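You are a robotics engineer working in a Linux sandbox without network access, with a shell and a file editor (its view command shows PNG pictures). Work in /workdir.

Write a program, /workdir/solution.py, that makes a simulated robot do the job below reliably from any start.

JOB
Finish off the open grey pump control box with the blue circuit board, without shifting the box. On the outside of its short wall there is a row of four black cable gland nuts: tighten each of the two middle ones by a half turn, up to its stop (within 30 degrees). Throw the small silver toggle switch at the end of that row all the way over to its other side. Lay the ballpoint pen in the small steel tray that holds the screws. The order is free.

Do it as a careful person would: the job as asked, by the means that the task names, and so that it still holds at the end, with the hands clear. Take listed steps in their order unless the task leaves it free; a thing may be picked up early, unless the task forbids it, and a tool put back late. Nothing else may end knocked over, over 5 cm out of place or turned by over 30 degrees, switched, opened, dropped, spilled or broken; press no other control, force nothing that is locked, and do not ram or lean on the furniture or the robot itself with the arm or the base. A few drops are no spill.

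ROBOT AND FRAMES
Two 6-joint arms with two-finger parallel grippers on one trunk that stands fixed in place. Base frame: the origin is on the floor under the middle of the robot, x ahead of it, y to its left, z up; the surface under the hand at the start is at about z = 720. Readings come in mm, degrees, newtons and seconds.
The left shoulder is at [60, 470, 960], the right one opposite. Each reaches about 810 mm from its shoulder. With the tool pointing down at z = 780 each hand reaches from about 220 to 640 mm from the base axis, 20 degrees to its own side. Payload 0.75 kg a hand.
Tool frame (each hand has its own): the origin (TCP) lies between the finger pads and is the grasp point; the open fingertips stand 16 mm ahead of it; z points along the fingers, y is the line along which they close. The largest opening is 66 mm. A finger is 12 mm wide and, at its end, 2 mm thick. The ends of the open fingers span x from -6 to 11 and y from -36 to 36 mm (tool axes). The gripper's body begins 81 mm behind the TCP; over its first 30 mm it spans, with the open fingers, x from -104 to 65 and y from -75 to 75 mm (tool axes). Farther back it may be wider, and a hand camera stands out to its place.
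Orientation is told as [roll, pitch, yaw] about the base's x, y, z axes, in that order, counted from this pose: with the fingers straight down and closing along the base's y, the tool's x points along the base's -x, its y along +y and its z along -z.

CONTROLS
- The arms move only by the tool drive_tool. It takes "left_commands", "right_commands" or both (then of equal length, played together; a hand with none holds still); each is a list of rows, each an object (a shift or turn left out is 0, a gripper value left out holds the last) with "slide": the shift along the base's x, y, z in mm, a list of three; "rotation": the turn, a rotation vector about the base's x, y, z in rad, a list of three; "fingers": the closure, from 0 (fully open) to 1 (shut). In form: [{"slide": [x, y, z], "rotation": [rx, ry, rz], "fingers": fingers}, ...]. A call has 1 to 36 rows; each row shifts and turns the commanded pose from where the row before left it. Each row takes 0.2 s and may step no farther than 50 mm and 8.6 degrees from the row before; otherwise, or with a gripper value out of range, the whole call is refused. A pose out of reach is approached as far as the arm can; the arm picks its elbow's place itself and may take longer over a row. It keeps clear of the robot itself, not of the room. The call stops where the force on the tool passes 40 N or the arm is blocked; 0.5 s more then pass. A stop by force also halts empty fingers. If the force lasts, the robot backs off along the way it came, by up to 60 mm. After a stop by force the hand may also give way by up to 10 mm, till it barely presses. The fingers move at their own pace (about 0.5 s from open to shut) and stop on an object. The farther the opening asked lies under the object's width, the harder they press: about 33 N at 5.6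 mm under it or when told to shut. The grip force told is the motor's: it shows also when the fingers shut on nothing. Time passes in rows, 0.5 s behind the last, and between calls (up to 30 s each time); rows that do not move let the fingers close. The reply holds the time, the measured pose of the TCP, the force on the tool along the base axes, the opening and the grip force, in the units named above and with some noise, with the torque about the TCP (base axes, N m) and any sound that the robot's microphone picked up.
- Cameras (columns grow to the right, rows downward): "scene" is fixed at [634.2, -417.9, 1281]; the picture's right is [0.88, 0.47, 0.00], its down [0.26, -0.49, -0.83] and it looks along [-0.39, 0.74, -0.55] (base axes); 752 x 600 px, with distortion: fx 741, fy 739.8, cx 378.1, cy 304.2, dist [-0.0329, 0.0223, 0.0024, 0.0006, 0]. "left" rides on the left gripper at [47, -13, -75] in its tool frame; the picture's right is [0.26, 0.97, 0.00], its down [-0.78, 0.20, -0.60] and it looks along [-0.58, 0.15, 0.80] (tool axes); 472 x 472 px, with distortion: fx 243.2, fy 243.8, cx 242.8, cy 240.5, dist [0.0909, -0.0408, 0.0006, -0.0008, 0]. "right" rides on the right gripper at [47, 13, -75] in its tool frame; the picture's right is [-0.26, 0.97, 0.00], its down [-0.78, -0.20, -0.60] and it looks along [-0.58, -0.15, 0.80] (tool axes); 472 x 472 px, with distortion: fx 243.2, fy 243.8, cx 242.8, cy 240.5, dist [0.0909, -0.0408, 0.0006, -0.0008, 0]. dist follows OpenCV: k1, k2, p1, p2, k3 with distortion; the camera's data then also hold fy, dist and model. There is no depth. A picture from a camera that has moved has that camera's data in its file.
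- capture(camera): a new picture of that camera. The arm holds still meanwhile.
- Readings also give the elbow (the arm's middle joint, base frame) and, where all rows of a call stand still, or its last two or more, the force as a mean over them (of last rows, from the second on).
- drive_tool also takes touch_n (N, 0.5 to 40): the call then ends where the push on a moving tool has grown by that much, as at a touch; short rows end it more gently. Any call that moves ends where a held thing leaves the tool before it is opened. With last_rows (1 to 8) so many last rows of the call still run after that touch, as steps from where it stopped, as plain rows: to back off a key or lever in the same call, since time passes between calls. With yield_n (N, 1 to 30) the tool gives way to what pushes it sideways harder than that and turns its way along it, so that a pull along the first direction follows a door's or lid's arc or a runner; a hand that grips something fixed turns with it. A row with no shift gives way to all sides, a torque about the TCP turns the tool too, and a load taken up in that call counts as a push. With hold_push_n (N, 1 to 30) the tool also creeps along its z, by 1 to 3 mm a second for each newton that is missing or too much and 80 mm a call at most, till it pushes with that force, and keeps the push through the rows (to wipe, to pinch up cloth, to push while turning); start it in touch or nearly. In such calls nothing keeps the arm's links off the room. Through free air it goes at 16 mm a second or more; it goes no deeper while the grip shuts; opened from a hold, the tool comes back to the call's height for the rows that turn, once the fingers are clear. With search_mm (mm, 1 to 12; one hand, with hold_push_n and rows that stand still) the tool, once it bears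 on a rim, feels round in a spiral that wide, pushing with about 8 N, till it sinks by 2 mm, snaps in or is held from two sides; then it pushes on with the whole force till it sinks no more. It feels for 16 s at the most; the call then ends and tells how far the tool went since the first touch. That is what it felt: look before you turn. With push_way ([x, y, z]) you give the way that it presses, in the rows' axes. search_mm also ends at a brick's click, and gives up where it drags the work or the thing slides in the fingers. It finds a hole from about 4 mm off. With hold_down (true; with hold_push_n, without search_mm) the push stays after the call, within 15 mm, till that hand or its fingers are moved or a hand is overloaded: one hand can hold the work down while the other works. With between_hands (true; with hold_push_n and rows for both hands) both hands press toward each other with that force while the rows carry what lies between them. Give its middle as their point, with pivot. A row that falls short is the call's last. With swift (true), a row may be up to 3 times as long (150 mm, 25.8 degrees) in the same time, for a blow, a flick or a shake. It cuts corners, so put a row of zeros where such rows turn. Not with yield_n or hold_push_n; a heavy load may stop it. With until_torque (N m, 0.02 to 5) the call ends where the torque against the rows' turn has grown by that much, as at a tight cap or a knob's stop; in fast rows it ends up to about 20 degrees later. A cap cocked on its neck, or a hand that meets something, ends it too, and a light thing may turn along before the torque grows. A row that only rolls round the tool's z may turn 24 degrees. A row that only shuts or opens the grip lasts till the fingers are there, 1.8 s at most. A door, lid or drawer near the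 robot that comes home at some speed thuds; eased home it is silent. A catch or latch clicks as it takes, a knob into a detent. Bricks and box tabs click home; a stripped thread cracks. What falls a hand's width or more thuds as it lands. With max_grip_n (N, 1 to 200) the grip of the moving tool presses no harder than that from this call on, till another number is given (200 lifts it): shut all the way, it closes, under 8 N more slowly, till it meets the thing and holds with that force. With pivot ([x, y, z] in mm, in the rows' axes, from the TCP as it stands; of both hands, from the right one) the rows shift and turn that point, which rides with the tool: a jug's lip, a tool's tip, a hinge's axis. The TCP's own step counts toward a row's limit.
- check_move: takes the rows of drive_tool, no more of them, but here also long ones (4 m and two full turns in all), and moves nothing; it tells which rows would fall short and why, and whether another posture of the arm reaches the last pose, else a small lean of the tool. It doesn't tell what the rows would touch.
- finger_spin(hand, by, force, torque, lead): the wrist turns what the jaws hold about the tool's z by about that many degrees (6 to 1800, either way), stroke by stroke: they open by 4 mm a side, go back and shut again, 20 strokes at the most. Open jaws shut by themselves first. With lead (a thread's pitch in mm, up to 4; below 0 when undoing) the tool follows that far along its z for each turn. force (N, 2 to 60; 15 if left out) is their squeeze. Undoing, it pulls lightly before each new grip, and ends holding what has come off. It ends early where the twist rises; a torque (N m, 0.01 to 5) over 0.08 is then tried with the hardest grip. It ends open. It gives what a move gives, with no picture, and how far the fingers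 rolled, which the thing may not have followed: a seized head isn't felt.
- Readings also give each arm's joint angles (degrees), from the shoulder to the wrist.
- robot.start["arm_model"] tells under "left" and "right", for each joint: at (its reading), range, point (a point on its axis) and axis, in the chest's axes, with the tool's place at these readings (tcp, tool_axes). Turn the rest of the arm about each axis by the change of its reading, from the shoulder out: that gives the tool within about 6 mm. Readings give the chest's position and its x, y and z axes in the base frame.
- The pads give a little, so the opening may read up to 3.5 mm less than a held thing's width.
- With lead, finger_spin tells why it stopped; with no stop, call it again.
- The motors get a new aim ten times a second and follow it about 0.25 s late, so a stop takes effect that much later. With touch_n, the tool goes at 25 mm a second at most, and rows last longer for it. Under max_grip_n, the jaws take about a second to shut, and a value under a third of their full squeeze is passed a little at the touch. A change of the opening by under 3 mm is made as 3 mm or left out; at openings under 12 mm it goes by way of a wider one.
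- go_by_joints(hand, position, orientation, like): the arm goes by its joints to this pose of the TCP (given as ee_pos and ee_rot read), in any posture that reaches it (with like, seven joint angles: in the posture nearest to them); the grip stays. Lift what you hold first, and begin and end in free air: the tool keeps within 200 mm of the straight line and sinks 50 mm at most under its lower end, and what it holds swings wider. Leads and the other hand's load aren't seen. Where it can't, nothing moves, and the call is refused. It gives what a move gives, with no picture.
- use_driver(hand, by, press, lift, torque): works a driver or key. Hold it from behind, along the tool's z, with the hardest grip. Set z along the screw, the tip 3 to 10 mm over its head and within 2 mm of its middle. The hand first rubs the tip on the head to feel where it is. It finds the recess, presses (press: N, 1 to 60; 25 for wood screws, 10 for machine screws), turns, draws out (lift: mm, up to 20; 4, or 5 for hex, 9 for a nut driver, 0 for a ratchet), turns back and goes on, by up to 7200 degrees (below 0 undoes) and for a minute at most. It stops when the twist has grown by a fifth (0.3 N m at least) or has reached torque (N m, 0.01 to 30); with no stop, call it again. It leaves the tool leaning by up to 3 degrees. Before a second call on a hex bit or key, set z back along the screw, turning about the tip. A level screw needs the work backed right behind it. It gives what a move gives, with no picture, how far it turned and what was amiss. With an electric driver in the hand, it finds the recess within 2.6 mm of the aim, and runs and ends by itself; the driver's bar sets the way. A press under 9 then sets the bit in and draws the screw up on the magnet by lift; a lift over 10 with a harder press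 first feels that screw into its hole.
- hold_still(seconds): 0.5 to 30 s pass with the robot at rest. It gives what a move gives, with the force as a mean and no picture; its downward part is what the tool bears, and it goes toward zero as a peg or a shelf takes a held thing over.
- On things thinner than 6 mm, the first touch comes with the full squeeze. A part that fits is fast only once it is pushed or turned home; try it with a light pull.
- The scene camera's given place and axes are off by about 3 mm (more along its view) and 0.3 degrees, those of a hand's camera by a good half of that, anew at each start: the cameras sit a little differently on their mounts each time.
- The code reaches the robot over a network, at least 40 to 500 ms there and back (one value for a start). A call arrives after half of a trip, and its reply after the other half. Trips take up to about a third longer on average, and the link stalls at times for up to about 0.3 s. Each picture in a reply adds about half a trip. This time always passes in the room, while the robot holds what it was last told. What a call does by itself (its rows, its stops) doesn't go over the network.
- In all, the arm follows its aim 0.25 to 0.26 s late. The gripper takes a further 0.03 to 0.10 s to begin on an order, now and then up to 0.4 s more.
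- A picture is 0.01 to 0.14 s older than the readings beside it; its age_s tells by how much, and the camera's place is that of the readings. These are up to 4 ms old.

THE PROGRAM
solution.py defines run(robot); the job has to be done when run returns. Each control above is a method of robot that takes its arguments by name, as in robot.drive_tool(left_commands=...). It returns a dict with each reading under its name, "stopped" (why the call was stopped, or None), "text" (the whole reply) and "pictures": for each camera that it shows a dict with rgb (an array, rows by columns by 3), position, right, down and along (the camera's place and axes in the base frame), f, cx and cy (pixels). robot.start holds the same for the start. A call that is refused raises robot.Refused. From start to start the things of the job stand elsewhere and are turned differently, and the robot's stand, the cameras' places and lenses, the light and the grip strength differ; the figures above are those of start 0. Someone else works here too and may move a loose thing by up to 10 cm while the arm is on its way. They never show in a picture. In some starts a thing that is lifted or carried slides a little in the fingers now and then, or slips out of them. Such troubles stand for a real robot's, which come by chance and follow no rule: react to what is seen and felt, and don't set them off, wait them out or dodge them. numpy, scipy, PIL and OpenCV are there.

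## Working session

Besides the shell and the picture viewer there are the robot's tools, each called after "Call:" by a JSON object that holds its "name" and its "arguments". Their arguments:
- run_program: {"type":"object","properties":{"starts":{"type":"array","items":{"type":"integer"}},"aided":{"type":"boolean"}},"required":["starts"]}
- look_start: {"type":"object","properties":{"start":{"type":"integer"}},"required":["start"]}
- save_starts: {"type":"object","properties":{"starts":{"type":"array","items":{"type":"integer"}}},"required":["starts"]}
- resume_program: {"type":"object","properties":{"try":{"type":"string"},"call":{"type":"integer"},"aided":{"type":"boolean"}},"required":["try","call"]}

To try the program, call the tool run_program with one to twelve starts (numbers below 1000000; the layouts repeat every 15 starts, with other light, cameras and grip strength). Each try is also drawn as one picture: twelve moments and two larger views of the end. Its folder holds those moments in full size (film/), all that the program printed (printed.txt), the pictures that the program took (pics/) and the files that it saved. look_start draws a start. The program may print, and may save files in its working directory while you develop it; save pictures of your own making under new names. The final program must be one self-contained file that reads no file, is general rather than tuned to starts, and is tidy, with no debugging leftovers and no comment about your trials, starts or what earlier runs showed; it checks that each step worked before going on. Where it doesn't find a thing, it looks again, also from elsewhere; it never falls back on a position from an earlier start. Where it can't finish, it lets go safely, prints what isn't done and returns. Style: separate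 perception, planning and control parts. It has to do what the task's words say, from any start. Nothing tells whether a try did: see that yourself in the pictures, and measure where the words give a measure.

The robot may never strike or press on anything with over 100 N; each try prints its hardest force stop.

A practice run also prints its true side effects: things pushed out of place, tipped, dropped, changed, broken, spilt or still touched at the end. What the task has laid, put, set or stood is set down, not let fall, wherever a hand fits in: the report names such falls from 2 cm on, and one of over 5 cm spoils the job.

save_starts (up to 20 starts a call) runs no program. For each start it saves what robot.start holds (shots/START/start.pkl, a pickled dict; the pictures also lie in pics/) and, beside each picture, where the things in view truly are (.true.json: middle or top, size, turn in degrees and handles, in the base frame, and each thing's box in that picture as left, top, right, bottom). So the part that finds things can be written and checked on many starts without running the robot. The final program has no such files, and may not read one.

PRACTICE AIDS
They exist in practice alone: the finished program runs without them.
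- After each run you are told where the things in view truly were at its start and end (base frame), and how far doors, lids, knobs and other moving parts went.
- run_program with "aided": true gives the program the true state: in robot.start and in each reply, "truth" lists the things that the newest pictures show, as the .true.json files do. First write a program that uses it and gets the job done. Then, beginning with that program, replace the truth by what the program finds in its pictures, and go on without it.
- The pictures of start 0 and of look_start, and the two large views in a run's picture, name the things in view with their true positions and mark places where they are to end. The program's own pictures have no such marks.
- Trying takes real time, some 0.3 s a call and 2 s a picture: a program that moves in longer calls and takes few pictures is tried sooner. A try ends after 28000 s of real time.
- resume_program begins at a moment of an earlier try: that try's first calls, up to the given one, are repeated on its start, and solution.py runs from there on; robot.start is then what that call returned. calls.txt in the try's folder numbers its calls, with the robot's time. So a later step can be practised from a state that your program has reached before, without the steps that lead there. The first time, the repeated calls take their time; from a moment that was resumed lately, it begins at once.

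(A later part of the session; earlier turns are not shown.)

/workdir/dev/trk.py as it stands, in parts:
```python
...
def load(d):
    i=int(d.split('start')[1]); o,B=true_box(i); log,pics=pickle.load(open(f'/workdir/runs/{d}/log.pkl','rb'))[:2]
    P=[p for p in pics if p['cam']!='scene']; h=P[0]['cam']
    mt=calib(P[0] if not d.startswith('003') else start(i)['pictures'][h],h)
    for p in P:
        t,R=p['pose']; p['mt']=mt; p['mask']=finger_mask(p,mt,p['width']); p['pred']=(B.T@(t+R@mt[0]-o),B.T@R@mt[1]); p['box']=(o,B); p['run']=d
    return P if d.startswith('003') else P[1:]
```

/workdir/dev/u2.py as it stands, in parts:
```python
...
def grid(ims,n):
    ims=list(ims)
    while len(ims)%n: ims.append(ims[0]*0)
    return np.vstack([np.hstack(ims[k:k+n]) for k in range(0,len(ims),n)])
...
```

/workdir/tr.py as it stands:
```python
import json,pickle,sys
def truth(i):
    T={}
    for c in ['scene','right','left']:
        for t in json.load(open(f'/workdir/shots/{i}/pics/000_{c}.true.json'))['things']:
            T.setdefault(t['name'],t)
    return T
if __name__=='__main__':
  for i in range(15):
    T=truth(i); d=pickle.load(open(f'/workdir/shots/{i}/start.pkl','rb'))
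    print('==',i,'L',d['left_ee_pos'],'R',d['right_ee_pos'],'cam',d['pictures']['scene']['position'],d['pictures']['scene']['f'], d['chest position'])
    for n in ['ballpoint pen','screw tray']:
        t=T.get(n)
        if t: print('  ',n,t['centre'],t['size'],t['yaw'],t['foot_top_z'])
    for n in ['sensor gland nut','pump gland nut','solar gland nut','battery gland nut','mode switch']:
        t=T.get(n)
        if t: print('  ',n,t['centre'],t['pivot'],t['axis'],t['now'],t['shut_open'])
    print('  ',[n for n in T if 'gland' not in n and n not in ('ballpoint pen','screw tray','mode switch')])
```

Call:
{"name": "run_program", "arguments": {"starts": [30,32,34,35,36,37,38,39,40,41,42,44], "aided": true}}

```text
start 30: the program ran to its end; ended at 167 s after 61 calls; force stops 0; side effects: none; picture: runs/017_start30/film.png
truly, at the start (base frame, mm): ballpoint pen middle [414.0, 47.0, 724.0], turned 154.0 degrees; screw tray middle [382.0, 266.0, 728.0], turned 27.0 degrees; pump gland nut middle [592.0, 58.0, 767.0], turned to 0.0 degrees (shut 0.0, open 180.0); solar gland nut middle [602.0, 92.0, 767.0], turned to 0.0 degrees (shut 0.0, open 180.0); mode switch middle [606.0, 135.0, 784.0], turned to -25.0 degrees (shut -25.0, open 25.0); knurled cover screw middle [370.0, 297.0, 728.0], turned 76.0 degrees; knurled cover screw middle [380.0, 277.0, 728.0], turned 76.0 degrees; knurled cover screw middle [391.0, 256.0, 728.0], turned 76.0 degrees; knurled cover screw middle [401.0, 236.0, 728.0], turned 76.0 degrees; black array lead middle [517.0, 332.0, 723.0]; W fork lug middle [548.0, 405.0, 724.0], turned -33.0 degrees; V fork lug middle [580.0, 405.0, 724.0], turned -27.0 degrees; U fork lug middle [612.0, 405.0, 724.0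], turned -22.0 degrees; sensor gland nut middle [589.0, 26.0, 767.0], turned to 0.0 degrees (shut 0.0, open 180.0); battery gland nut middle [609.0, 116.0, 767.0], turned to 0.0 degrees (shut 0.0, open 180.0); minus array plug middle [551.0, -30.0, 729.0], turned 171.0 degrees
truly, at the end (base frame, mm): ballpoint pen middle [414.0, 47.0, 724.0], turned 154.0 degrees; screw tray middle [382.0, 266.0, 728.0], turned 27.0 degrees; pump gland nut middle [592.0, 58.0, 767.0], turned to 0.0 degrees (shut 0.0, open 180.0); solar gland nut middle [602.0, 92.0, 767.0], turned to 0.0 degrees (shut 0.0, open 180.0); mode switch middle [606.0, 135.0, 784.0], turned to -25.0 degrees (shut -25.0, open 25.0); knurled cover screw middle [370.0, 297.0, 728.0], turned 76.0 degrees; knurled cover screw middle [380.0, 277.0, 728.0], turned 76.0 degrees; knurled cover screw middle [391.0, 256.0, 728.0], turned 76.0 degrees; knurled cover screw middle [401.0, 236.0, 728.0], turned 76.0 degrees; black array lead middle [517.0, 332.0, 723.0]; W fork lug middle [548.0, 405.0, 724.0], turned -33.0 degrees; plus array plug middle [519.0, -271.0, 729.0], turned 0.0 degrees; V fork lug middle [580.0, 405.0, 724.0], turned -27.0 degrees; red array lead middle [540.0, -543.0, 723.0]; P+ fork lug middle [575.0, -405.0, 724.0], turned 114.0 degrees; U fork lug middle [612.0, 405.0, 724.0], turned -22.0 degrees
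truly, parts that move: pump gland nut turns from 0 (shut) to 180 (open) degrees: 0 at the start, 0 to 0 on the way, 0 at the end; solar gland nut turns from 0 (shut) to 180 (open) degrees: 0 at the start, 0 to 0 on the way, 0 at the end; mode switch turns from -25 (shut) to 25 (open) degrees: -25 at the start, -25 to -25 on the way, -25 at the end; sensor gland nut turns from 0 (shut) to 180 (open) degrees: 0 at the start, 0 to 0 on the way, 0 at the end; battery gland nut turns from 0 (shut) to 180 (open) degrees: 0 at the start, 0 to 0 on the way, 0 at the end; B+ terminal screw turns from 0 (shut) to 360 (open) degrees: 0 at the start, 0 to 0 on the way, 0 at the end; W terminal screw turns from 0 (shut) to 360 (open) degrees: 0 at the start, 0 to 0 on the way, 0 at the end; V terminal screw turns from 0 (shut) to 360 (open) degrees: 0 at the start, 0 to 0 on the way, 0 at the end
FAILED the pen is not seen where it should be
FAILED the pen is not seen where it should be
FAILED the pen is not seen where it should be
FAILED the pen is not seen where it should be

start 32: the program ran to its end; ended at 90 s after 30 calls; force stops 0; side effects: none; picture: runs/017_start32/film.png
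truly, at the start (base frame, mm): ballpoint pen middle [327.0, 12.0, 724.0], turned -173.0 degrees; screw tray middle [354.0, 229.0, 728.0], turned -28.0 degrees; pump gland nut middle [542.0, 58.0, 767.0], turned to 0.0 degrees (shut 0.0, open 180.0); solar gland nut middle [552.0, 92.0, 767.0], turned to 0.0 degrees (shut 0.0, open 180.0); mode switch middle [556.0, 135.0, 784.0], turned to -25.0 degrees (shut -25.0, open 25.0); knurled cover screw middle [373.0, 257.0, 728.0], turned 21.0 degrees; knurled cover screw middle [362.0, 237.0, 728.0], turned 21.0 degrees; black array lead middle [467.0, 332.0, 723.0]; knurled cover screw middle [351.0, 216.0, 728.0], turned 21.0 degrees; knurled cover screw middle [341.0, 196.0, 728.0], turned 21.0 degrees; W fork lug middle [498.0, 405.0, 724.0], turned -33.0 degrees; V fork lug middle [530.0, 405.0, 724.0], turned -27.0 degrees; U fork lug middle [562.0, 405.0, 724.0], turned -22.0 degrees; battery gland nut middle [559.0, 116.0, 767.0], turned to 0.0 degrees (shut 0.0, open 180.0); B+ terminal screw middle [631.0, 114.0, 766.0], turned to 0.0 degrees (shut 0.0, open 360.0); B- terminal screw middle [629.0, 105.0, 766.0], turned to 0.0 degrees (shut 0.0, open 360.0)
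truly, at the end (base frame, mm): ballpoint pen middle [335.0, 214.0, 736.0], turned -103.0 degrees; screw tray middle [355.0, 228.0, 728.0], turned -28.0 degrees; pump gland nut middle [542.0, 58.0, 767.0], turned to 0.0 degrees (shut 0.0, open 180.0); solar gland nut middle [552.0, 92.0, 767.0], turned to 0.0 degrees (shut 0.0, open 180.0); mode switch middle [556.0, 135.0, 784.0], turned to -25.0 degrees (shut -25.0, open 25.0); knurled cover screw middle [373.0, 256.0, 728.0], turned 21.0 degrees; black array lead middle [467.0, 332.0, 723.0]; knurled cover screw middle [363.0, 235.0, 728.0], turned 21.0 degrees; W fork lug middle [498.0, 405.0, 724.0], turned -33.0 degrees; knurled cover screw middle [352.0, 215.0, 728.0], turned 21.0 degrees; plus array plug middle [469.0, -271.0, 729.0], turned 0.0 degrees; knurled cover screw middle [341.0, 195.0, 728.0], turned 21.0 degrees; V fork lug middle [530.0, 405.0, 724.0], turned -27.0 degrees; red array lead middle [490.0, -543.0, 723.0]; P+ fork lug middle [525.0, -405.0, 724.0], turned 114.0 degrees; U fork lug middle [562.0, 405.0, 724.0], turned -22.0 degrees
truly, parts that move: pump gland nut turns from 0 (shut) to 180 (open) degrees: 0 at the start, 0 to 0 on the way, 0 at the end; solar gland nut turns from 0 (shut) to 180 (open) degrees: 0 at the start, 0 to 0 on the way, 0 at the end; mode switch turns from -25 (shut) to 25 (open) degrees: -25 at the start, -25 to -25 on the way, -25 at the end; battery gland nut turns from 0 (shut) to 180 (open) degrees: 0 at the start, 0 to 0 on the way, 0 at the end; B+ terminal screw turns from 0 (shut) to 360 (open) degrees: 0 at the start, 0 to 0 on the way, 0 at the end; B- terminal screw turns from 0 (shut) to 360 (open) degrees: 0 at the start, 0 to 0 on the way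, 0 at the end; sensor gland nut turns from 0 (shut) to 180 (open) degrees: 0 at the start, 0 to 0 on the way, 0 at the end; COM1 terminal screw turns from 0 (shut) to 360 (open) degrees: 0 at the start, 0 to 0 on the way, 0 at the end

start 34: the program ran to its end; ended at 254 s after 70 calls; force stops 0; side effects: none; picture: runs/017_start34/film.png
truly, at the start (base frame, mm): ballpoint pen middle [564.0, -188.0, 724.0], turned 41.0 degrees; screw tray middle [319.0, 46.0, 728.0], turned -167.0 degrees; pump gland nut middle [590.0, 176.0, 767.0], turned to 0.0 degrees (shut 0.0, open 180.0); solar gland nut middle [572.0, 208.0, 767.0], turned to 0.0 degrees (shut 0.0, open 180.0); mode switch middle [545.0, 241.0, 784.0], turned to -25.0 degrees (shut -25.0, open 25.0); U fork lug middle [359.0, 436.0, 724.0], turned 23.0 degrees; black array lead middle [342.0, 318.0, 723.0]; V fork lug middle [336.0, 414.0, 724.0], turned 18.0 degrees; battery gland nut middle [561.0, 230.0, 767.0], turned to 0.0 degrees (shut 0.0, open 180.0); W fork lug middle [313.0, 391.0, 724.0], turned 12.0 degrees; brown pump wire middle [341.0, 571.0, 723.0]; blue pump wire middle [324.0, 574.0, 723.0]; sensor gland nut middle [610.0, 152.0, 767.0], turned to 0.0 degrees (shut 0.0, open 180.0); yellow pump wire middle [306.0, 576.0, 723.0]; pump control box middle [704.0, 281.0, 759.0], turned -57.0 degrees; speed knob middle [710.0, 199.0, 773.0], turned to 0.0 degrees (shut 0.0, open 270.0)
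truly, at the end (base frame, mm): ballpoint pen middle [329.0, 67.0, 735.0], turned 116.0 degrees; screw tray middle [319.0, 46.0, 728.0], turned -167.0 degrees; pump gland nut middle [590.0, 176.0, 767.0], turned to 0.0 degrees (shut 0.0, open 180.0); solar gland nut middle [572.0, 208.0, 767.0], turned to 0.0 degrees (shut 0.0, open 180.0); mode switch middle [545.0, 241.0, 784.0], turned to -25.0 degrees (shut -25.0, open 25.0); W fork lug middle [313.0, 391.0, 724.0], turned 12.0 degrees; V fork lug middle [336.0, 414.0, 724.0], turned 18.0 degrees; U fork lug middle [359.0, 436.0, 724.0], turned 23.0 degrees; black array lead middle [342.0, 318.0, 723.0]; blue pump wire middle [324.0, 574.0, 723.0]; yellow pump wire middle [306.0, 576.0, 723.0]; brown pump wire middle [341.0, 571.0, 723.0]; battery gland nut middle [561.0, 230.0, 767.0], turned to 0.0 degrees (shut 0.0, open 180.0)
truly, parts that move: pump gland nut turns from 0 (shut) to 180 (open) degrees: 0 at the start, 0 to 0 on the way, 0 at the end; solar gland nut turns from 0 (shut) to 180 (open) degrees: 0 at the start, 0 to 0 on the way, 0 at the end; mode switch turns from -25 (shut) to 25 (open) degrees: -25 at the start, -25 to -25 on the way, -25 at the end; battery gland nut turns from 0 (shut) to 180 (open) degrees: 0 at the start, 0 to 0 on the way, 0 at the end; sensor gland nut turns from 0 (shut) to 180 (open) degrees: 0 at the start, 0 to 0 on the way, 0 at the end; speed knob turns from 0 (shut) to 270 (open) degrees: 0 at the start, 0 to 0 on the way, 0 at the end
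FAILED the pen is not seen where it should be
FAILED the pen is not seen where it should be
FAILED the pen is not seen where it should be

start 35: the program ran to its end; ended at 106 s after 33 calls; force stops 0; side effects: none; picture: runs/017_start35/film.png
truly, at the start (base frame, mm): ballpoint pen middle [378.0, -176.0, 724.0], turned 139.0 degrees; screw tray middle [382.0, -39.0, 728.0], turned -20.0 degrees; pump gland nut middle [592.0, 7.0, 767.0], turned to 0.0 degrees (shut 0.0, open 180.0); solar gland nut middle [602.0, 42.0, 767.0], turned to 0.0 degrees (shut 0.0, open 180.0); mode switch middle [606.0, 85.0, 784.0], turned to -25.0 degrees (shut -25.0, open 25.0); knurled cover screw middle [373.0, -74.0, 728.0], turned 28.0 degrees; knurled cover screw middle [381.0, -52.0, 728.0], turned 28.0 degrees; knurled cover screw middle [389.0, -31.0, 728.0], turned 28.0 degrees; knurled cover screw middle [397.0, -9.0, 728.0], turned 28.0 degrees; minus array plug middle [551.0, -80.0, 729.0], turned 171.0 degrees; sensor gland nut middle [589.0, -24.0, 767.0], turned to 0.0 degrees (shut 0.0, open 180.0); black array lead middle [517.0, 282.0, 723.0]; plus array plug middle [518.0, -321.0, 729.0], turned 0.0 degrees; battery gland nut middle [609.0, 66.0, 767.0], turned to 0.0 degrees (shut 0.0, open 180.0); W fork lug middle [548.0, 355.0, 724.0], turned -33.0 degrees; speed knob middle [692.0, -61.0, 773.0], turned to 0.0 degrees (shut 0.0, open 270.0)
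truly, at the end (base frame, mm): ballpoint pen middle [364.0, -55.0, 736.0], turned -96.0 degrees; screw tray middle [382.0, -39.0, 728.0], turned -20.0 degrees; pump gland nut middle [592.0, 7.0, 767.0], turned to 0.0 degrees (shut 0.0, open 180.0); solar gland nut middle [602.0, 42.0, 767.0], turned to 0.0 degrees (shut 0.0, open 180.0); mode switch middle [606.0, 85.0, 784.0], turned to -25.0 degrees (shut -25.0, open 25.0); plus array plug middle [518.0, -321.0, 729.0], turned 0.0 degrees; W fork lug middle [548.0, 355.0, 724.0], turned -33.0 degrees; black array lead middle [517.0, 282.0, 723.0]; P+ fork lug middle [575.0, -455.0, 724.0], turned 114.0 degrees; red array lead middle [540.0, -593.0, 723.0]; V fork lug middle [580.0, 355.0, 724.0], turned -27.0 degrees; P- fork lug middle [513.0, 625.0, 724.0], turned -5.0 degrees
truly, parts that move: pump gland nut turns from 0 (shut) to 180 (open) degrees: 0 at the start, 0 to 0 on the way, 0 at the end; solar gland nut turns from 0 (shut) to 180 (open) degrees: 0 at the start, 0 to 0 on the way, 0 at the end; mode switch turns from -25 (shut) to 25 (open) degrees: -25 at the start, -25 to -25 on the way, -25 at the end; sensor gland nut turns from 0 (shut) to 180 (open) degrees: 0 at the start, 0 to 0 on the way, 0 at the end; battery gland nut turns from 0 (shut) to 180 (open) degrees: 0 at the start, 0 to 0 on the way, 0 at the end; speed knob turns from 0 (shut) to 270 (open) degrees: 0 at the start, 0 to 0 on the way, 0 at the end; timer knob turns from 0 (shut) to 270 (open) degrees: 0 at the start, 0 to 0 on the way, 0 at the end

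start 36: the program ran to its end; ended at 98 s after 33 calls; force stops 0; side effects: none; picture: runs/017_start36/film.png
truly, at the start (base frame, mm): ballpoint pen middle [223.0, -68.0, 724.0], turned 53.0 degrees; screw tray middle [345.0, 100.0, 728.0], turned -178.0 degrees; pump gland nut middle [530.0, -166.0, 767.0], turned to 0.0 degrees (shut 0.0, open 180.0); solar gland nut middle [561.0, -148.0, 767.0], turned to 0.0 degrees (shut 0.0, open 180.0); mode switch middle [595.0, -121.0, 784.0], turned to -25.0 degrees (shut -25.0, open 25.0); sensor gland nut middle [506.0, -186.0, 767.0], turned to 0.0 degrees (shut 0.0, open 180.0); TANK terminal screw middle [542.0, -247.0, 766.0], turned to 0.0 degrees (shut 0.0, open 360.0); minus array plug middle [440.0, -199.0, 729.0], turned 126.0 degrees; speed knob middle [552.0, -285.0, 773.0], turned to 0.0 degrees (shut 0.0, open 270.0); COM2 terminal screw middle [550.0, -242.0, 766.0], turned to 0.0 degrees (shut 0.0, open 360.0); COM1 terminal screw middle [558.0, -237.0, 766.0], turned to 0.0 degrees (shut 0.0, open 360.0); WELL terminal screw middle [566.0, -231.0, 766.0], turned to 0.0 degrees (shut 0.0, open 360.0); timer knob middle [570.0, -312.0, 773.0], turned to 0.0 degrees (shut 0.0, open 270.0); W terminal screw middle [579.0, -222.0, 766.0], turned to 0.0 degrees (shut 0.0, open 360.0); knurled cover screw middle [342.0, 90.0, 728.0], turned -130.0 degrees; knurled cover screw middle [343.0, 67.0, 728.0], turned -130.0 degrees
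truly, at the end (base frame, mm): ballpoint pen middle [355.0, 122.0, 736.0], turned 107.0 degrees; screw tray middle [345.0, 100.0, 728.0], turned -178.0 degrees; pump gland nut middle [530.0, -166.0, 767.0], turned to 0.0 degrees (shut 0.0, open 180.0); solar gland nut middle [561.0, -148.0, 767.0], turned to 0.0 degrees (shut 0.0, open 180.0); mode switch middle [595.0, -121.0, 784.0], turned to -25.0 degrees (shut -25.0, open 25.0); plus array plug middle [246.0, -346.0, 729.0], turned -45.0 degrees; fuse carrier middle [334.0, -653.0, 799.0], turned -135.0 degrees; P+ fork lug middle [191.0, -481.0, 724.0], turned 69.0 degrees; terminal screwdriver middle [219.0, -554.0, 732.0], turned -43.0 degrees; isolator switch middle [238.0, -702.0, 794.0], turned to 0.0 degrees (shut 0.0, open 90.0); control box cover middle [504.0, -464.0, 731.0], turned -146.0 degrees; speed knob middle [552.0, -285.0, 773.0], turned to 0.0 degrees (shut 0.0, open 270.0); timer knob middle [570.0, -312.0, 773.0], turned to 0.0 degrees (shut 0.0, open 270.0); minus array plug middle [440.0, -199.0, 729.0], turned 126.0 degrees; TANK terminal screw middle [542.0, -247.0, 766.0], turned to 0.0 degrees (shut 0.0, open 360.0); COM2 terminal screw middle [550.0, -242.0, 766.0], turned to 0.0 degrees (shut 0.0, open 360.0)
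truly, parts that move: pump gland nut turns from 0 (shut) to 180 (open) degrees: 0 at the start, 0 to 0 on the way, 0 at the end; solar gland nut turns from 0 (shut) to 180 (open) degrees: 0 at the start, 0 to 0 on the way, 0 at the end; mode switch turns from -25 (shut) to 25 (open) degrees: -25 at the start, -25 to -25 on the way, -25 at the end; sensor gland nut turns from 0 (shut) to 180 (open) degrees: 0 at the start, 0 to 0 on the way, 0 at the end; TANK terminal screw turns from 0 (shut) to 360 (open) degrees: 0 at the start, 0 to 0 on the way, 0 at the end; speed knob turns from 0 (shut) to 270 (open) degrees: 0 at the start, 0 to 0 on the way, 0 at the end; COM2 terminal screw turns from 0 (shut) to 360 (open) degrees: 0 at the start, 0 to 0 on the way, 0 at the end; COM1 terminal screw turns from 0 (shut) to 360 (open) degrees: 0 at the start, 0 to 0 on the way, 0 at the end

start 37: the program ran to its end; ended at 93 s after 32 calls; force stops 0; side effects: none; picture: runs/017_start37/film.png
truly, at the start (base frame, mm): ballpoint pen middle [250.0, -7.0, 724.0], turned -112.0 degrees; screw tray middle [281.0, 183.0, 728.0], turned 31.0 degrees; pump gland nut middle [542.0, 7.0, 767.0], turned to 0.0 degrees (shut 0.0, open 180.0); solar gland nut middle [552.0, 42.0, 767.0], turned to 0.0 degrees (shut 0.0, open 180.0); mode switch middle [556.0, 85.0, 784.0], turned to -25.0 degrees (shut -25.0, open 25.0); black array lead middle [467.0, 282.0, 723.0]; W fork lug middle [498.0, 355.0, 724.0], turned -33.0 degrees; V fork lug middle [530.0, 355.0, 724.0], turned -27.0 degrees; U fork lug middle [562.0, 355.0, 724.0], turned -22.0 degrees; sensor gland nut middle [539.0, -24.0, 767.0], turned to 0.0 degrees (shut 0.0, open 180.0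); minus array plug middle [501.0, -80.0, 729.0], turned 171.0 degrees; battery gland nut middle [559.0, 66.0, 767.0], turned to 0.0 degrees (shut 0.0, open 180.0); knurled cover screw middle [279.0, 194.0, 728.0], turned 80.0 degrees; knurled cover screw middle [267.0, 213.0, 728.0], turned 80.0 degrees; knurled cover screw middle [291.0, 174.0, 728.0], turned 80.0 degrees; knurled cover screw middle [303.0, 154.0, 728.0], turned 80.0 degrees
truly, at the end (base frame, mm): ballpoint pen middle [260.0, 194.0, 736.0], turned 107.0 degrees; screw tray middle [281.0, 183.0, 728.0], turned 31.0 degrees; pump gland nut middle [542.0, 7.0, 767.0], turned to 0.0 degrees (shut 0.0, open 180.0); solar gland nut middle [552.0, 42.0, 767.0], turned to 0.0 degrees (shut 0.0, open 180.0); mode switch middle [556.0, 85.0, 784.0], turned to -25.0 degrees (shut -25.0, open 25.0); plus array plug middle [468.0, -321.0, 729.0], turned 0.0 degrees; knurled cover screw middle [267.0, 213.0, 728.0], turned 80.0 degrees; W fork lug middle [498.0, 355.0, 724.0], turned -33.0 degrees; knurled cover screw middle [279.0, 194.0, 728.0], turned 80.0 degrees; black array lead middle [467.0, 282.0, 723.0]; V fork lug middle [530.0, 355.0, 724.0], turned -27.0 degrees; knurled cover screw middle [291.0, 174.0, 728.0], turned 80.0 degrees; P+ fork lug middle [525.0, -455.0, 724.0], turned 114.0 degrees; knurled cover screw middle [303.0, 154.0, 728.0], turned 80.0 degrees; red array lead middle [490.0, -593.0, 723.0]
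truly, parts that move: pump gland nut turns from 0 (shut) to 180 (open) degrees: 0 at the start, 0 to 0 on the way, 0 at the end; solar gland nut turns from 0 (shut) to 180 (open) degrees: 0 at the start, 0 to 0 on the way, 0 at the end; mode switch turns from -25 (shut) to 25 (open) degrees: -25 at the start, -25 to -25 on the way, -25 at the end; sensor gland nut turns from 0 (shut) to 180 (open) degrees: 0 at the start, 0 to 0 on the way, 0 at the end; battery gland nut turns from 0 (shut) to 180 (open) degrees: 0 at the start, 0 to 0 on the way, 0 at the end; TANK terminal screw turns from 0 (shut) to 360 (open) degrees: 0 at the start, 0 to 0 on the way, 0 at the end; COM2 terminal screw turns from 0 (shut) to 360 (open) degrees: 0 at the start, 0 to 0 on the way, 0 at the end; COM1 terminal screw turns from 0 (shut) to 360 (open) degrees: 0 at the start, 0 to 0 on the way, 0 at the end

start 38: the program ran to its end; ended at 91 s after 33 calls; force stops 0; side effects: none; picture: runs/017_start38/film.png
truly, at the start (base frame, mm): ballpoint pen middle [282.0, 59.0, 724.0], turned -16.0 degrees; screw tray middle [506.0, 45.0, 728.0], turned 121.0 degrees; pump gland nut middle [530.0, -166.0, 767.0], turned to 0.0 degrees (shut 0.0, open 180.0); solar gland nut middle [561.0, -148.0, 767.0], turned to 0.0 degrees (shut 0.0, open 180.0); mode switch middle [595.0, -121.0, 784.0], turned to -25.0 degrees (shut -25.0, open 25.0); speed knob middle [552.0, -285.0, 773.0], turned to 0.0 degrees (shut 0.0, open 270.0); sensor gland nut middle [506.0, -186.0, 767.0], turned to 0.0 degrees (shut 0.0, open 180.0); timer knob middle [570.0, -312.0, 773.0], turned to 0.0 degrees (shut 0.0, open 270.0); minus array plug middle [440.0, -199.0, 729.0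], turned 126.0 degrees; battery gland nut middle [583.0, -137.0, 767.0], turned to 0.0 degrees (shut 0.0, open 180.0); plus array plug middle [246.0, -346.0, 729.0], turned -45.0 degrees; knurled cover screw middle [476.0, 31.0, 728.0], turned 169.0 degrees; pump control box middle [634.0, -280.0, 759.0], turned -147.0 degrees; knurled cover screw middle [496.0, 43.0, 728.0], turned 169.0 degrees; control box cover middle [504.0, -464.0, 731.0], turned -146.0 degrees; knurled cover screw middle [515.0, 55.0, 728.0], turned 169.0 degrees
truly, at the end (base frame, mm): ballpoint pen middle [497.0, 22.0, 736.0], turned -163.0 degrees; screw tray middle [506.0, 45.0, 728.0], turned 121.0 degrees; pump gland nut middle [530.0, -166.0, 767.0], turned to 0.0 degrees (shut 0.0, open 180.0); solar gland nut middle [561.0, -148.0, 767.0], turned to 0.0 degrees (shut 0.0, open 180.0); mode switch middle [595.0, -121.0, 784.0], turned to -25.0 degrees (shut -25.0, open 25.0); plus array plug middle [246.0, -346.0, 729.0], turned -45.0 degrees; fuse carrier middle [334.0, -653.0, 799.0], turned -135.0 degrees; P+ fork lug middle [191.0, -481.0, 724.0], turned 69.0 degrees; terminal screwdriver middle [219.0, -554.0, 732.0], turned -43.0 degrees; isolator switch middle [238.0, -702.0, 794.0], turned to 0.0 degrees (shut 0.0, open 90.0); control box cover middle [504.0, -464.0, 731.0], turned -146.0 degrees; speed knob middle [552.0, -285.0, 773.0], turned to 0.0 degrees (shut 0.0, open 270.0); timer knob middle [570.0, -312.0, 773.0], turned to 0.0 degrees (shut 0.0, open 270.0); minus array plug middle [440.0, -199.0, 729.0], turned 126.0 degrees; sensor gland nut middle [506.0, -186.0, 767.0], turned to 0.0 degrees (shut 0.0, open 180.0); red array lead middle [68.0, -553.0, 723.0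]
truly, parts that move: pump gland nut turns from 0 (shut) to 180 (open) degrees: 0 at the start, 0 to 0 on the way, 0 at the end; solar gland nut turns from 0 (shut) to 180 (open) degrees: 0 at the start, 0 to 0 on the way, 0 at the end; mode switch turns from -25 (shut) to 25 (open) degrees: -25 at the start, -25 to -25 on the way, -25 at the end; speed knob turns from 0 (shut) to 270 (open) degrees: 0 at the start, 0 to 0 on the way, 0 at the end; sensor gland nut turns from 0 (shut) to 180 (open) degrees: 0 at the start, 0 to 0 on the way, 0 at the end; timer knob turns from 0 (shut) to 270 (open) degrees: 0 at the start, 0 to 0 on the way, 0 at the end; battery gland nut turns from 0 (shut) to 180 (open) degrees: 0 at the start, 0 to 0 on the way, 0 at the end; isolator switch turns from 0 (shut) to 90 (open) degrees: 0 at the start, 0 to 0 on the way, 0 at the end

start 39: the program ran to its end; ended at 159 s after 58 calls; force stops 0; side effects: none; picture: runs/017_start39/film.png
truly, at the start (base frame, mm): ballpoint pen middle [284.0, -172.0, 724.0], turned -23.0 degrees; screw tray middle [275.0, 100.0, 728.0], turned -78.0 degrees; pump gland nut middle [492.0, -43.0, 767.0], turned to 0.0 degrees (shut 0.0, open 180.0); solar gland nut middle [502.0, -8.0, 767.0], turned to 0.0 degrees (shut 0.0, open 180.0); mode switch middle [506.0, 35.0, 784.0], turned to -25.0 degrees (shut -25.0, open 25.0); black array lead middle [417.0, 232.0, 723.0]; knurled cover screw middle [308.0, 103.0, 728.0], turned -30.0 degrees; knurled cover screw middle [286.0, 99.0, 728.0], turned -30.0 degrees; knurled cover screw middle [263.0, 94.0, 728.0], turned -30.0 degrees; W fork lug middle [448.0, 305.0, 724.0], turned -33.0 degrees; knurled cover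 screw middle [241.0, 89.0, 728.0], turned -30.0 degrees; V fork lug middle [480.0, 305.0, 724.0], turned -27.0 degrees; battery gland nut middle [509.0, 16.0, 767.0], turned to 0.0 degrees (shut 0.0, open 180.0); U fork lug middle [512.0, 305.0, 724.0], turned -22.0 degrees; sensor gland nut middle [489.0, -74.0, 767.0], turned to 0.0 degrees (shut 0.0, open 180.0); minus array plug middle [451.0, -130.0, 729.0], turned 171.0 degrees
truly, at the end (base frame, mm): ballpoint pen middle [284.0, -172.0, 724.0], turned -23.0 degrees; screw tray middle [275.0, 100.0, 728.0], turned -78.0 degrees; pump gland nut middle [492.0, -43.0, 767.0], turned to 0.0 degrees (shut 0.0, open 180.0); solar gland nut middle [502.0, -8.0, 767.0], turned to 0.0 degrees (shut 0.0, open 180.0); mode switch middle [506.0, 35.0, 784.0], turned to -25.0 degrees (shut -25.0, open 25.0); plus array plug middle [418.0, -371.0, 729.0], turned 0.0 degrees; W fork lug middle [448.0, 305.0, 724.0], turned -33.0 degrees; P+ fork lug middle [475.0, -505.0, 724.0], turned 114.0 degrees; V fork lug middle [480.0, 305.0, 724.0], turned -27.0 degrees; black array lead middle [417.0, 232.0, 723.0]; U fork lug middle [512.0, 305.0, 724.0], turned -22.0 degrees; red array lead middle [440.0, -643.0, 723.0]; yellow pump wire middle [574.0, 441.0, 723.0]; terminal screwdriver middle [546.0, -537.0, 732.0], turned 2.0 degrees
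truly, parts that move: pump gland nut turns from 0 (shut) to 180 (open) degrees: 0 at the start, 0 to 0 on the way, 0 at the end; solar gland nut turns from 0 (shut) to 180 (open) degrees: 0 at the start, 0 to 0 on the way, 0 at the end; mode switch turns from -25 (shut) to 25 (open) degrees: -25 at the start, -25 to -25 on the way, -25 at the end; battery gland nut turns from 0 (shut) to 180 (open) degrees: 0 at the start, 0 to 0 on the way, 0 at the end; sensor gland nut turns from 0 (shut) to 180 (open) degrees: 0 at the start, 0 to 0 on the way, 0 at the end; U terminal screw turns from 0 (shut) to 360 (open) degrees: 0 at the start, 0 to 0 on the way, 0 at the end; W terminal screw turns from 0 (shut) to 360 (open) degrees: 0 at the start, 0 to 0 on the way, 0 at the end; speed knob turns from 0 (shut) to 270 (open) degrees: 0 at the start, 0 to 0 on the way, 0 at the end
FAILED the pen is not seen where it should be
FAILED the pen is not seen where it should be
FAILED the pen is not seen where it should be
FAILED the pen is not seen where it should be

start 40: the program ran to its end; ended at 154 s after 51 calls; force stops 0; side effects: none; picture: runs/017_start40/film.png
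truly, at the start (base frame, mm): ballpoint pen middle [351.0, -136.0, 724.0], turned 103.0 degrees; screw tray middle [418.0, 122.0, 728.0], turned 1.0 degrees; pump gland nut middle [592.0, 57.0, 767.0], turned to 0.0 degrees (shut 0.0, open 180.0); solar gland nut middle [602.0, 92.0, 767.0], turned to 0.0 degrees (shut 0.0, open 180.0); mode switch middle [606.0, 135.0, 784.0], turned to -25.0 degrees (shut -25.0, open 25.0); knurled cover screw middle [421.0, 155.0, 728.0], turned 50.0 degrees; knurled cover screw middle [421.0, 132.0, 728.0], turned 50.0 degrees; knurled cover screw middle [422.0, 109.0, 728.0], turned 50.0 degrees; knurled cover screw middle [422.0, 86.0, 728.0], turned 50.0 degrees; black array lead middle [517.0, 332.0, 723.0]; battery gland nut middle [609.0, 116.0, 767.0], turned to 0.0 degrees (shut 0.0, open 180.0); W fork lug middle [548.0, 405.0, 724.0], turned -33.0 degrees; V fork lug middle [580.0, 405.0, 724.0], turned -27.0 degrees; sensor gland nut middle [589.0, 26.0, 767.0], turned to 0.0 degrees (shut 0.0, open 180.0); U fork lug middle [612.0, 405.0, 724.0], turned -22.0 degrees; minus array plug middle [551.0, -30.0, 729.0], turned 171.0 degrees
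truly, at the end (base frame, mm): ballpoint pen middle [405.0, 144.0, 736.0], turned 76.0 degrees; screw tray middle [418.0, 122.0, 728.0], turned 1.0 degrees; pump gland nut middle [592.0, 57.0, 767.0], turned to 0.0 degrees (shut 0.0, open 180.0); solar gland nut middle [602.0, 92.0, 767.0], turned to 0.0 degrees (shut 0.0, open 180.0); mode switch middle [606.0, 135.0, 784.0], turned to -25.0 degrees (shut -25.0, open 25.0); black array lead middle [517.0, 332.0, 723.0]; plus array plug middle [518.0, -271.0, 729.0], turned 0.0 degrees; red array lead middle [540.0, -543.0, 723.0]; P+ fork lug middle [575.0, -405.0, 724.0], turned 114.0 degrees; knurled cover screw middle [421.0, 155.0, 728.0], turned 50.0 degrees
truly, parts that move: pump gland nut turns from 0 (shut) to 180 (open) degrees: 0 at the start, 0 to 0 on the way, 0 at the end; solar gland nut turns from 0 (shut) to 180 (open) degrees: 0 at the start, 0 to 0 on the way, 0 at the end; mode switch turns from -25 (shut) to 25 (open) degrees: -25 at the start, -25 to -25 on the way, -25 at the end; battery gland nut turns from 0 (shut) to 180 (open) degrees: 0 at the start, 0 to 0 on the way, 0 at the end; sensor gland nut turns from 0 (shut) to 180 (open) degrees: 0 at the start, 0 to 0 on the way, 0 at the end; U terminal screw turns from 0 (shut) to 360 (open) degrees: 0 at the start, 0 to 0 on the way, 0 at the end; V terminal screw turns from 0 (shut) to 360 (open) degrees: 0 at the start, 0 to 0 on the way, 0 at the end; P- terminal screw turns from 0 (shut) to 360 (open) degrees: 0 at the start, 0 to 0 on the way, 0 at the end
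FAILED the pen is not seen where it should be

start 41: the program ran to its end; ended at 172 s after 52 calls; force stops 0; side effects: none; picture: runs/017_start41/film.png
truly, at the start (base frame, mm): ballpoint pen middle [284.0, -137.0, 724.0], turned -65.0 degrees; screw tray middle [247.0, 62.0, 728.0], turned 113.0 degrees; pump gland nut middle [542.0, 7.0, 767.0], turned to 0.0 degrees (shut 0.0, open 180.0); solar gland nut middle [552.0, 42.0, 767.0], turned to 0.0 degrees (shut 0.0, open 180.0); mode switch middle [556.0, 85.0, 784.0], turned to -25.0 degrees (shut -25.0, open 25.0); black array lead middle [467.0, 282.0, 723.0]; knurled cover screw middle [279.0, 79.0, 728.0], turned 161.0 degrees; minus array plug middle [501.0, -80.0, 729.0], turned 171.0 degrees; sensor gland nut middle [539.0, -24.0, 767.0], turned to 0.0 degrees (shut 0.0, open 180.0); knurled cover screw middle [257.0, 70.0, 728.0], turned 161.0 degrees; knurled cover screw middle [236.0, 61.0, 728.0], turned 161.0 degrees; plus array plug middle [468.0, -321.0, 729.0], turned 0.0 degrees; battery gland nut middle [559.0, 66.0, 767.0], turned to 0.0 degrees (shut 0.0, open 180.0); W fork lug middle [498.0, 355.0, 724.0], turned -33.0 degrees; knurled cover screw middle [215.0, 52.0, 728.0], turned 161.0 degrees; V fork lug middle [530.0, 355.0, 724.0], turned -27.0 degrees
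truly, at the end (base frame, mm): ballpoint pen middle [284.0, -137.0, 724.0], turned -65.0 degrees; screw tray middle [247.0, 62.0, 728.0], turned 113.0 degrees; pump gland nut middle [542.0, 7.0, 767.0], turned to 0.0 degrees (shut 0.0, open 180.0); solar gland nut middle [552.0, 42.0, 767.0], turned to 0.0 degrees (shut 0.0, open 180.0); mode switch middle [556.0, 85.0, 784.0], turned to -25.0 degrees (shut -25.0, open 25.0); plus array plug middle [468.0, -321.0, 729.0], turned 0.0 degrees; W fork lug middle [498.0, 355.0, 724.0], turned -33.0 degrees; black array lead middle [467.0, 282.0, 723.0]; P+ fork lug middle [525.0, -455.0, 724.0], turned 114.0 degrees; V fork lug middle [530.0, 355.0, 724.0], turned -27.0 degrees; red array lead middle [490.0, -593.0, 723.0]; P- fork lug middle [463.0, 625.0, 724.0], turned -5.0 degrees; U fork lug middle [562.0, 355.0, 724.0], turned -22.0 degrees; terminal screwdriver middle [596.0, -487.0, 732.0], turned 2.0 degrees
truly, parts that move: pump gland nut turns from 0 (shut) to 180 (open) degrees: 0 at the start, 0 to 0 on the way, 0 at the end; solar gland nut turns from 0 (shut) to 180 (open) degrees: 0 at the start, 0 to 0 on the way, 0 at the end; mode switch turns from -25 (shut) to 25 (open) degrees: -25 at the start, -25 to -25 on the way, -25 at the end; sensor gland nut turns from 0 (shut) to 180 (open) degrees: 0 at the start, 0 to 0 on the way, 0 at the end; battery gland nut turns from 0 (shut) to 180 (open) degrees: 0 at the start, 0 to 0 on the way, 0 at the end; speed knob turns from 0 (shut) to 270 (open) degrees: 0 at the start, 0 to 0 on the way, 0 at the end
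FAILED the pen is not seen where it should be
FAILED the pen is not seen where it should be
FAILED the pen is not seen where it should be
FAILED the pen is not seen where it should be

start 42: the program ran to its end; ended at 152 s after 47 calls; force stops 0; side effects: none; picture: runs/017_start42/film.png
truly, at the start (base frame, mm): ballpoint pen middle [356.0, -64.0, 724.0], turned 74.0 degrees; screw tray middle [350.0, 91.0, 728.0], turned 61.0 degrees; pump gland nut middle [592.0, 57.0, 767.0], turned to 0.0 degrees (shut 0.0, open 180.0); solar gland nut middle [602.0, 92.0, 767.0], turned to 0.0 degrees (shut 0.0, open 180.0); mode switch middle [606.0, 135.0, 784.0], turned to -25.0 degrees (shut -25.0, open 25.0); black array lead middle [517.0, 332.0, 723.0]; W fork lug middle [548.0, 405.0, 724.0], turned -33.0 degrees; V fork lug middle [580.0, 405.0, 724.0], turned -27.0 degrees; knurled cover screw middle [363.0, 88.0, 728.0], turned 109.0 degrees; knurled cover screw middle [383.0, 77.0, 728.0], turned 109.0 degrees; knurled cover screw middle [343.0, 99.0, 728.0], turned 109.0 degrees; knurled cover screw middle [323.0, 110.0, 728.0], turned 109.0 degrees; U fork lug middle [612.0, 405.0, 724.0], turned -22.0 degrees; battery gland nut middle [609.0, 116.0, 767.0], turned to 0.0 degrees (shut 0.0, open 180.0); B+ terminal screw middle [681.0, 114.0, 766.0], turned to 0.0 degrees (shut 0.0, open 360.0); minus array plug middle [551.0, -30.0, 729.0], turned 171.0 degrees
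truly, at the end (base frame, mm): ballpoint pen middle [325.0, 91.0, 736.0], turned 136.0 degrees; screw tray middle [350.0, 91.0, 728.0], turned 61.0 degrees; pump gland nut middle [592.0, 57.0, 767.0], turned to 0.0 degrees (shut 0.0, open 180.0); solar gland nut middle [602.0, 92.0, 767.0], turned to 0.0 degrees (shut 0.0, open 180.0); mode switch middle [606.0, 135.0, 784.0], turned to -25.0 degrees (shut -25.0, open 25.0); black array lead middle [517.0, 332.0, 723.0]; W fork lug middle [548.0, 405.0, 724.0], turned -33.0 degrees; plus array plug middle [518.0, -271.0, 729.0], turned 0.0 degrees; red array lead middle [540.0, -543.0, 723.0]; V fork lug middle [580.0, 405.0, 724.0], turned -27.0 degrees; P+ fork lug middle [575.0, -405.0, 724.0], turned 114.0 degrees; knurled cover screw middle [323.0, 110.0, 728.0], turned 109.0 degrees; U fork lug middle [612.0, 405.0, 724.0], turned -22.0 degrees
truly, parts that move: pump gland nut turns from 0 (shut) to 180 (open) degrees: 0 at the start, 0 to 0 on the way, 0 at the end; solar gland nut turns from 0 (shut) to 180 (open) degrees: 0 at the start, 0 to 0 on the way, 0 at the end; mode switch turns from -25 (shut) to 25 (open) degrees: -25 at the start, -25 to -25 on the way, -25 at the end; battery gland nut turns from 0 (shut) to 180 (open) degrees: 0 at the start, 0 to 0 on the way, 0 at the end; B+ terminal screw turns from 0 (shut) to 360 (open) degrees: 0 at the start, 0 to 0 on the way, 0 at the end; B- terminal screw turns from 0 (shut) to 360 (open) degrees: 0 at the start, 0 to 0 on the way, 0 at the end; sensor gland nut turns from 0 (shut) to 180 (open) degrees: 0 at the start, 0 to 0 on the way, 0 at the end; W terminal screw turns from 0 (shut) to 360 (open) degrees: 0 at the start, 0 to 0 on the way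, 0 at the end
FAILED the pen is not seen where it should be

start 44: the program ran to its end; ended at 198 s after 62 calls; force stops 1, the hardest at 40 N; side effects: pen was dropped, not set down; picture: runs/017_start44/film.png
truly, at the start (base frame, mm): ballpoint pen middle [252.0, -107.0, 724.0], turned -17.0 degrees; screw tray middle [252.0, 58.0, 728.0], turned -16.0 degrees; pump gland nut middle [542.0, 7.0, 767.0], turned to 0.0 degrees (shut 0.0, open 180.0); solar gland nut middle [552.0, 42.0, 767.0], turned to 0.0 degrees (shut 0.0, open 180.0); mode switch middle [556.0, 85.0, 784.0], turned to -25.0 degrees (shut -25.0, open 25.0); knurled cover screw middle [246.0, 23.0, 728.0], turned 32.0 degrees; knurled cover screw middle [252.0, 45.0, 728.0], turned 32.0 degrees; sensor gland nut middle [539.0, -24.0, 767.0], turned to 0.0 degrees (shut 0.0, open 180.0); knurled cover screw middle [258.0, 67.0, 728.0], turned 32.0 degrees; minus array plug middle [501.0, -80.0, 729.0], turned 171.0 degrees; knurled cover screw middle [265.0, 89.0, 728.0], turned 32.0 degrees; battery gland nut middle [559.0, 66.0, 767.0], turned to 0.0 degrees (shut 0.0, open 180.0); V terminal screw middle [618.0, 11.0, 766.0], turned to 0.0 degrees (shut 0.0, open 360.0); U terminal screw middle [620.0, 21.0, 766.0], turned to 0.0 degrees (shut 0.0, open 360.0); speed knob middle [642.0, -61.0, 773.0], turned to 0.0 degrees (shut 0.0, open 270.0); plus array plug middle [468.0, -321.0, 729.0], turned 0.0 degrees
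truly, at the end (base frame, mm): ballpoint pen middle [286.0, -420.0, 724.0], turned 1.0 degrees; screw tray middle [252.0, 58.0, 728.0], turned -16.0 degrees; pump gland nut middle [542.0, 7.0, 767.0], turned to 0.0 degrees (shut 0.0, open 180.0); solar gland nut middle [552.0, 42.0, 767.0], turned to 0.0 degrees (shut 0.0, open 180.0); mode switch middle [556.0, 85.0, 784.0], turned to -25.0 degrees (shut -25.0, open 25.0); plus array plug middle [468.0, -321.0, 729.0], turned 0.0 degrees; black array lead middle [467.0, 282.0, 723.0]; P+ fork lug middle [525.0, -455.0, 724.0], turned 114.0 degrees; red array lead middle [490.0, -593.0, 723.0]
truly, parts that move: pump gland nut turns from 0 (shut) to 180 (open) degrees: 0 at the start, 0 to 0 on the way, 0 at the end; solar gland nut turns from 0 (shut) to 180 (open) degrees: 0 at the start, 0 to 0 on the way, 0 at the end; mode switch turns from -25 (shut) to 25 (open) degrees: -25 at the start, -25 to -25 on the way, -25 at the end; sensor gland nut turns from 0 (shut) to 180 (open) degrees: 0 at the start, 0 to 0 on the way, 0 at the end; battery gland nut turns from 0 (shut) to 180 (open) degrees: 0 at the start, 0 to 0 on the way, 0 at the end; V terminal screw turns from 0 (shut) to 360 (open) degrees: 0 at the start, 0 to 0 on the way, 0 at the end; U terminal screw turns from 0 (shut) to 360 (open) degrees: 0 at the start, 0 to 0 on the way, 0 at the end; speed knob turns from 0 (shut) to 270 (open) degrees: 0 at the start, 0 to 0 on the way, 0 at the end
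FAILED the tray is not seen where it should be
```

```bash
cd /workdir; sed 's/| 0.0 0.0 -25.0 \[0 0 0\]//' runs/017_start44/out.txt | grep -v '^match' | cut -c1-170 | head -42; cat > dev/t43.py <<'E'
from u2 import *
ims=[]
for r in (30,34,39,40,41,42):
    L,st=pickle.load(open(f'/workdir/runs/017_start{r}/log.pkl','rb'))
    sel=[(k,l) for k,l in enumerate(L) if l['p']['name']!='scene' and not l['fits'] and 'look' in l['tag']][:2]
    for k,l in (sel*2)[:2]:
        im=(255*(l['p']['rgb'][:,:,::-1]/255.)**.8).astype(np.uint8)[:330]; cv2.putText(im,f'{r} {k} '+l['tag'],(4,16),0,.5,(0,255,255),1); ims.append(cv2.resize(im,None,fx=.8,fy=.8))
cv2.imwrite('/workdir/v/t43.png',grid(ims,4))
E
python3 dev/t43.py
```

```text
SUPPOSE box scene 0.56 [556. 2. -12.5]
look 2 scene box [-0.2 -2. -2.2 0.1 0.1 -0.5] sup 0.75 strain 0.2
SUPPOSE tray scene 0.68 [248. 56. 164.]
look 2 scene tray [ 1.1 0.1 -0.2 -0.1 0.1 -0.2] sup 0.97 strain 0.1
SUPPOSE pen scene 1.28 [ 251. -111.7 342. ]
look 2 scene pen [ 0.8 -0.9 -0.1 0. -0. -0.4] sup 0.59 strain 0.0
r travel<park [ 294.7 -423. 1036.7] miss [-2. 0.2 3. ] w 66.0 
l travel<_view [245.4 69.4 840.9] miss [0.8 0.9 1. ] w 66.0 
look 3 left tray [-3.2 -2.3 1.2 -1.2 1.3 -0.3] sup 0.9 strain 0.9
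l travel<park [ 294.6 421.6 1033.7] miss [-2.1 -1.2 -0.1] w 66.0 
r travel<_view [ 249. -122.4 827.7] miss [ 2.8 -0.8 -1.1] w 66.0 
look 4 right pen [ 2.2 8. 13.9 1. -3.1 13.8] sup 0.36 strain 14.4
r travel<_view [295.4 48.9 832.6] miss [-0. -0.7 0.8] w 66.0 
look 5 right tray [ 2.9 0.2 -20.5 -1.3 -1.7 -4.2] sup 0.93 strain 14.2
r travel<_view [ 282.9 -116.8 827.1] miss [ 2. -0.2 0.2] w 66.0 
look 6 right pen [-5.8 -0.1 -1.2 0.1 0.3 -4.6] sup 0.56 strain 14.1
r travel<_pick [ 277.3 -113. 762.6] miss [ 1.1 0.2 -1.2] w 26.0 
look 7 right pen [ 0.9 0.6 0.4 0.1 0.1 -0.4] sup 0.52 strain 1.5
r move<_pick [ 265.9 -110.9 739.9] miss [-1.2 -0.8 -0.4] w 26.0 
look 8 right pen [-0.3 0.8 -0.3 -0.1 0.2 -0.1] sup 0.44 strain 1.0
r move<_pick [ 260.9 -110. 723.2] miss [-0.1 -2. 4.1] w 24.0 
r grip<_pick [ 262. -108. 723.1] miss [1. 0. 4.] w 8.0  pen [ 252 -106 725] -17.0 [718.0, 732.0]
r move<_pick [ 260.2 -109.6 756.7] miss [-0.8 -1.6 0.2] w 8.0  pen [ 250 -108 759] -17.0 [751.0, 766.0]
r _lay<attempt [237.5 42. 756.4] miss [-1.6 -0.4 -0.6] w 8.0  pen [233 46 755] -90.0 [745.0, 765.0]
FAIL the tray is not seen where it should be
r travel<park [ 294.9 -423.6 1036.4] miss [-1.8 -0.4 2.7] w 8.0  pen [ 284 -423 1038] 0.0 [1007.0, 1069.0]
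l travel<_view [254.1 71.3 840.1] miss [1.7 0.3 0.2] w 66.0  pen [ 284 -422 1038] 1.0 [1007.0, 1069.0]
look 11 left tray [ 0. -0. -0.2 0.2 -0.1 0. ] sup 0.92 strain 0.2
l travel<park [ 296. 421.8 1033.4] miss [-0.7 -1. -0.3] w 66.0  pen [ 285 -422 1038] 1.0 [1007.0, 1069.0]
r travel<_view [ 256.2 -119.6 826.9] miss [ 0.3 0.3 -1.8] w 66.0  pen [ 286 -422 724] 1.0 [717.0, 731.0] heard: thud
FAIL the pen is not seen where it should be
r travel<park [ 295.9 -424.6 1036. ] miss [-0.8 -1.4 2.3] w 66.0  pen [ 286 -422 724] 1.0 [717.0, 731.0]
SUPPOSE pen scene 1.35 [ 297. -421. 0.]
look 13 scene pen [ 0.2 0.9 0.2 -0. 0. 0. ] sup 0.84 strain 0.0
r travel<_view [ 281.4 -425. 825.8] miss [-2.2 -0.4 -3.1] w 66.0  pen [ 286 -422 724] 1.0 [717.0, 731.0]
look 14 right pen [ 2.4 0.1 1.7 -0.1 0.3 0.5] sup 0.73 strain 0.7
r travel<_view [300.7 52.7 837. ] miss [1.4 1.4 5.1] w 66.0  pen [ 286 -422 724] 1.0 [717.0, 731.0]
look 15 right tray [ 3.9 -2.9 -2.2 0.1 -0.9 1.6] sup 0.94 strain 1.7
r travel<_view [ 318.7 -421.8 828.7] miss [0.5 0.5 1.6] w 66.0  pen [ 286 -422 724] 1.0 [717.0, 731.0]
look 16 right pen [ 0.2 3.5 1.8 0.3 0.3 -1. ] sup 0.82 strain 1.1
r travel<_pick [ 308.7 -421.6 763.1] miss [-0.3 1.1 -0.8] w 26.0  pen [ 286 -422 724] 1.0 [717.0, 731.0]
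look 17 right pen [ 0.2 -0.1 0.7 -0. 0.5 -0. ] sup 0.74 strain 0.6
```

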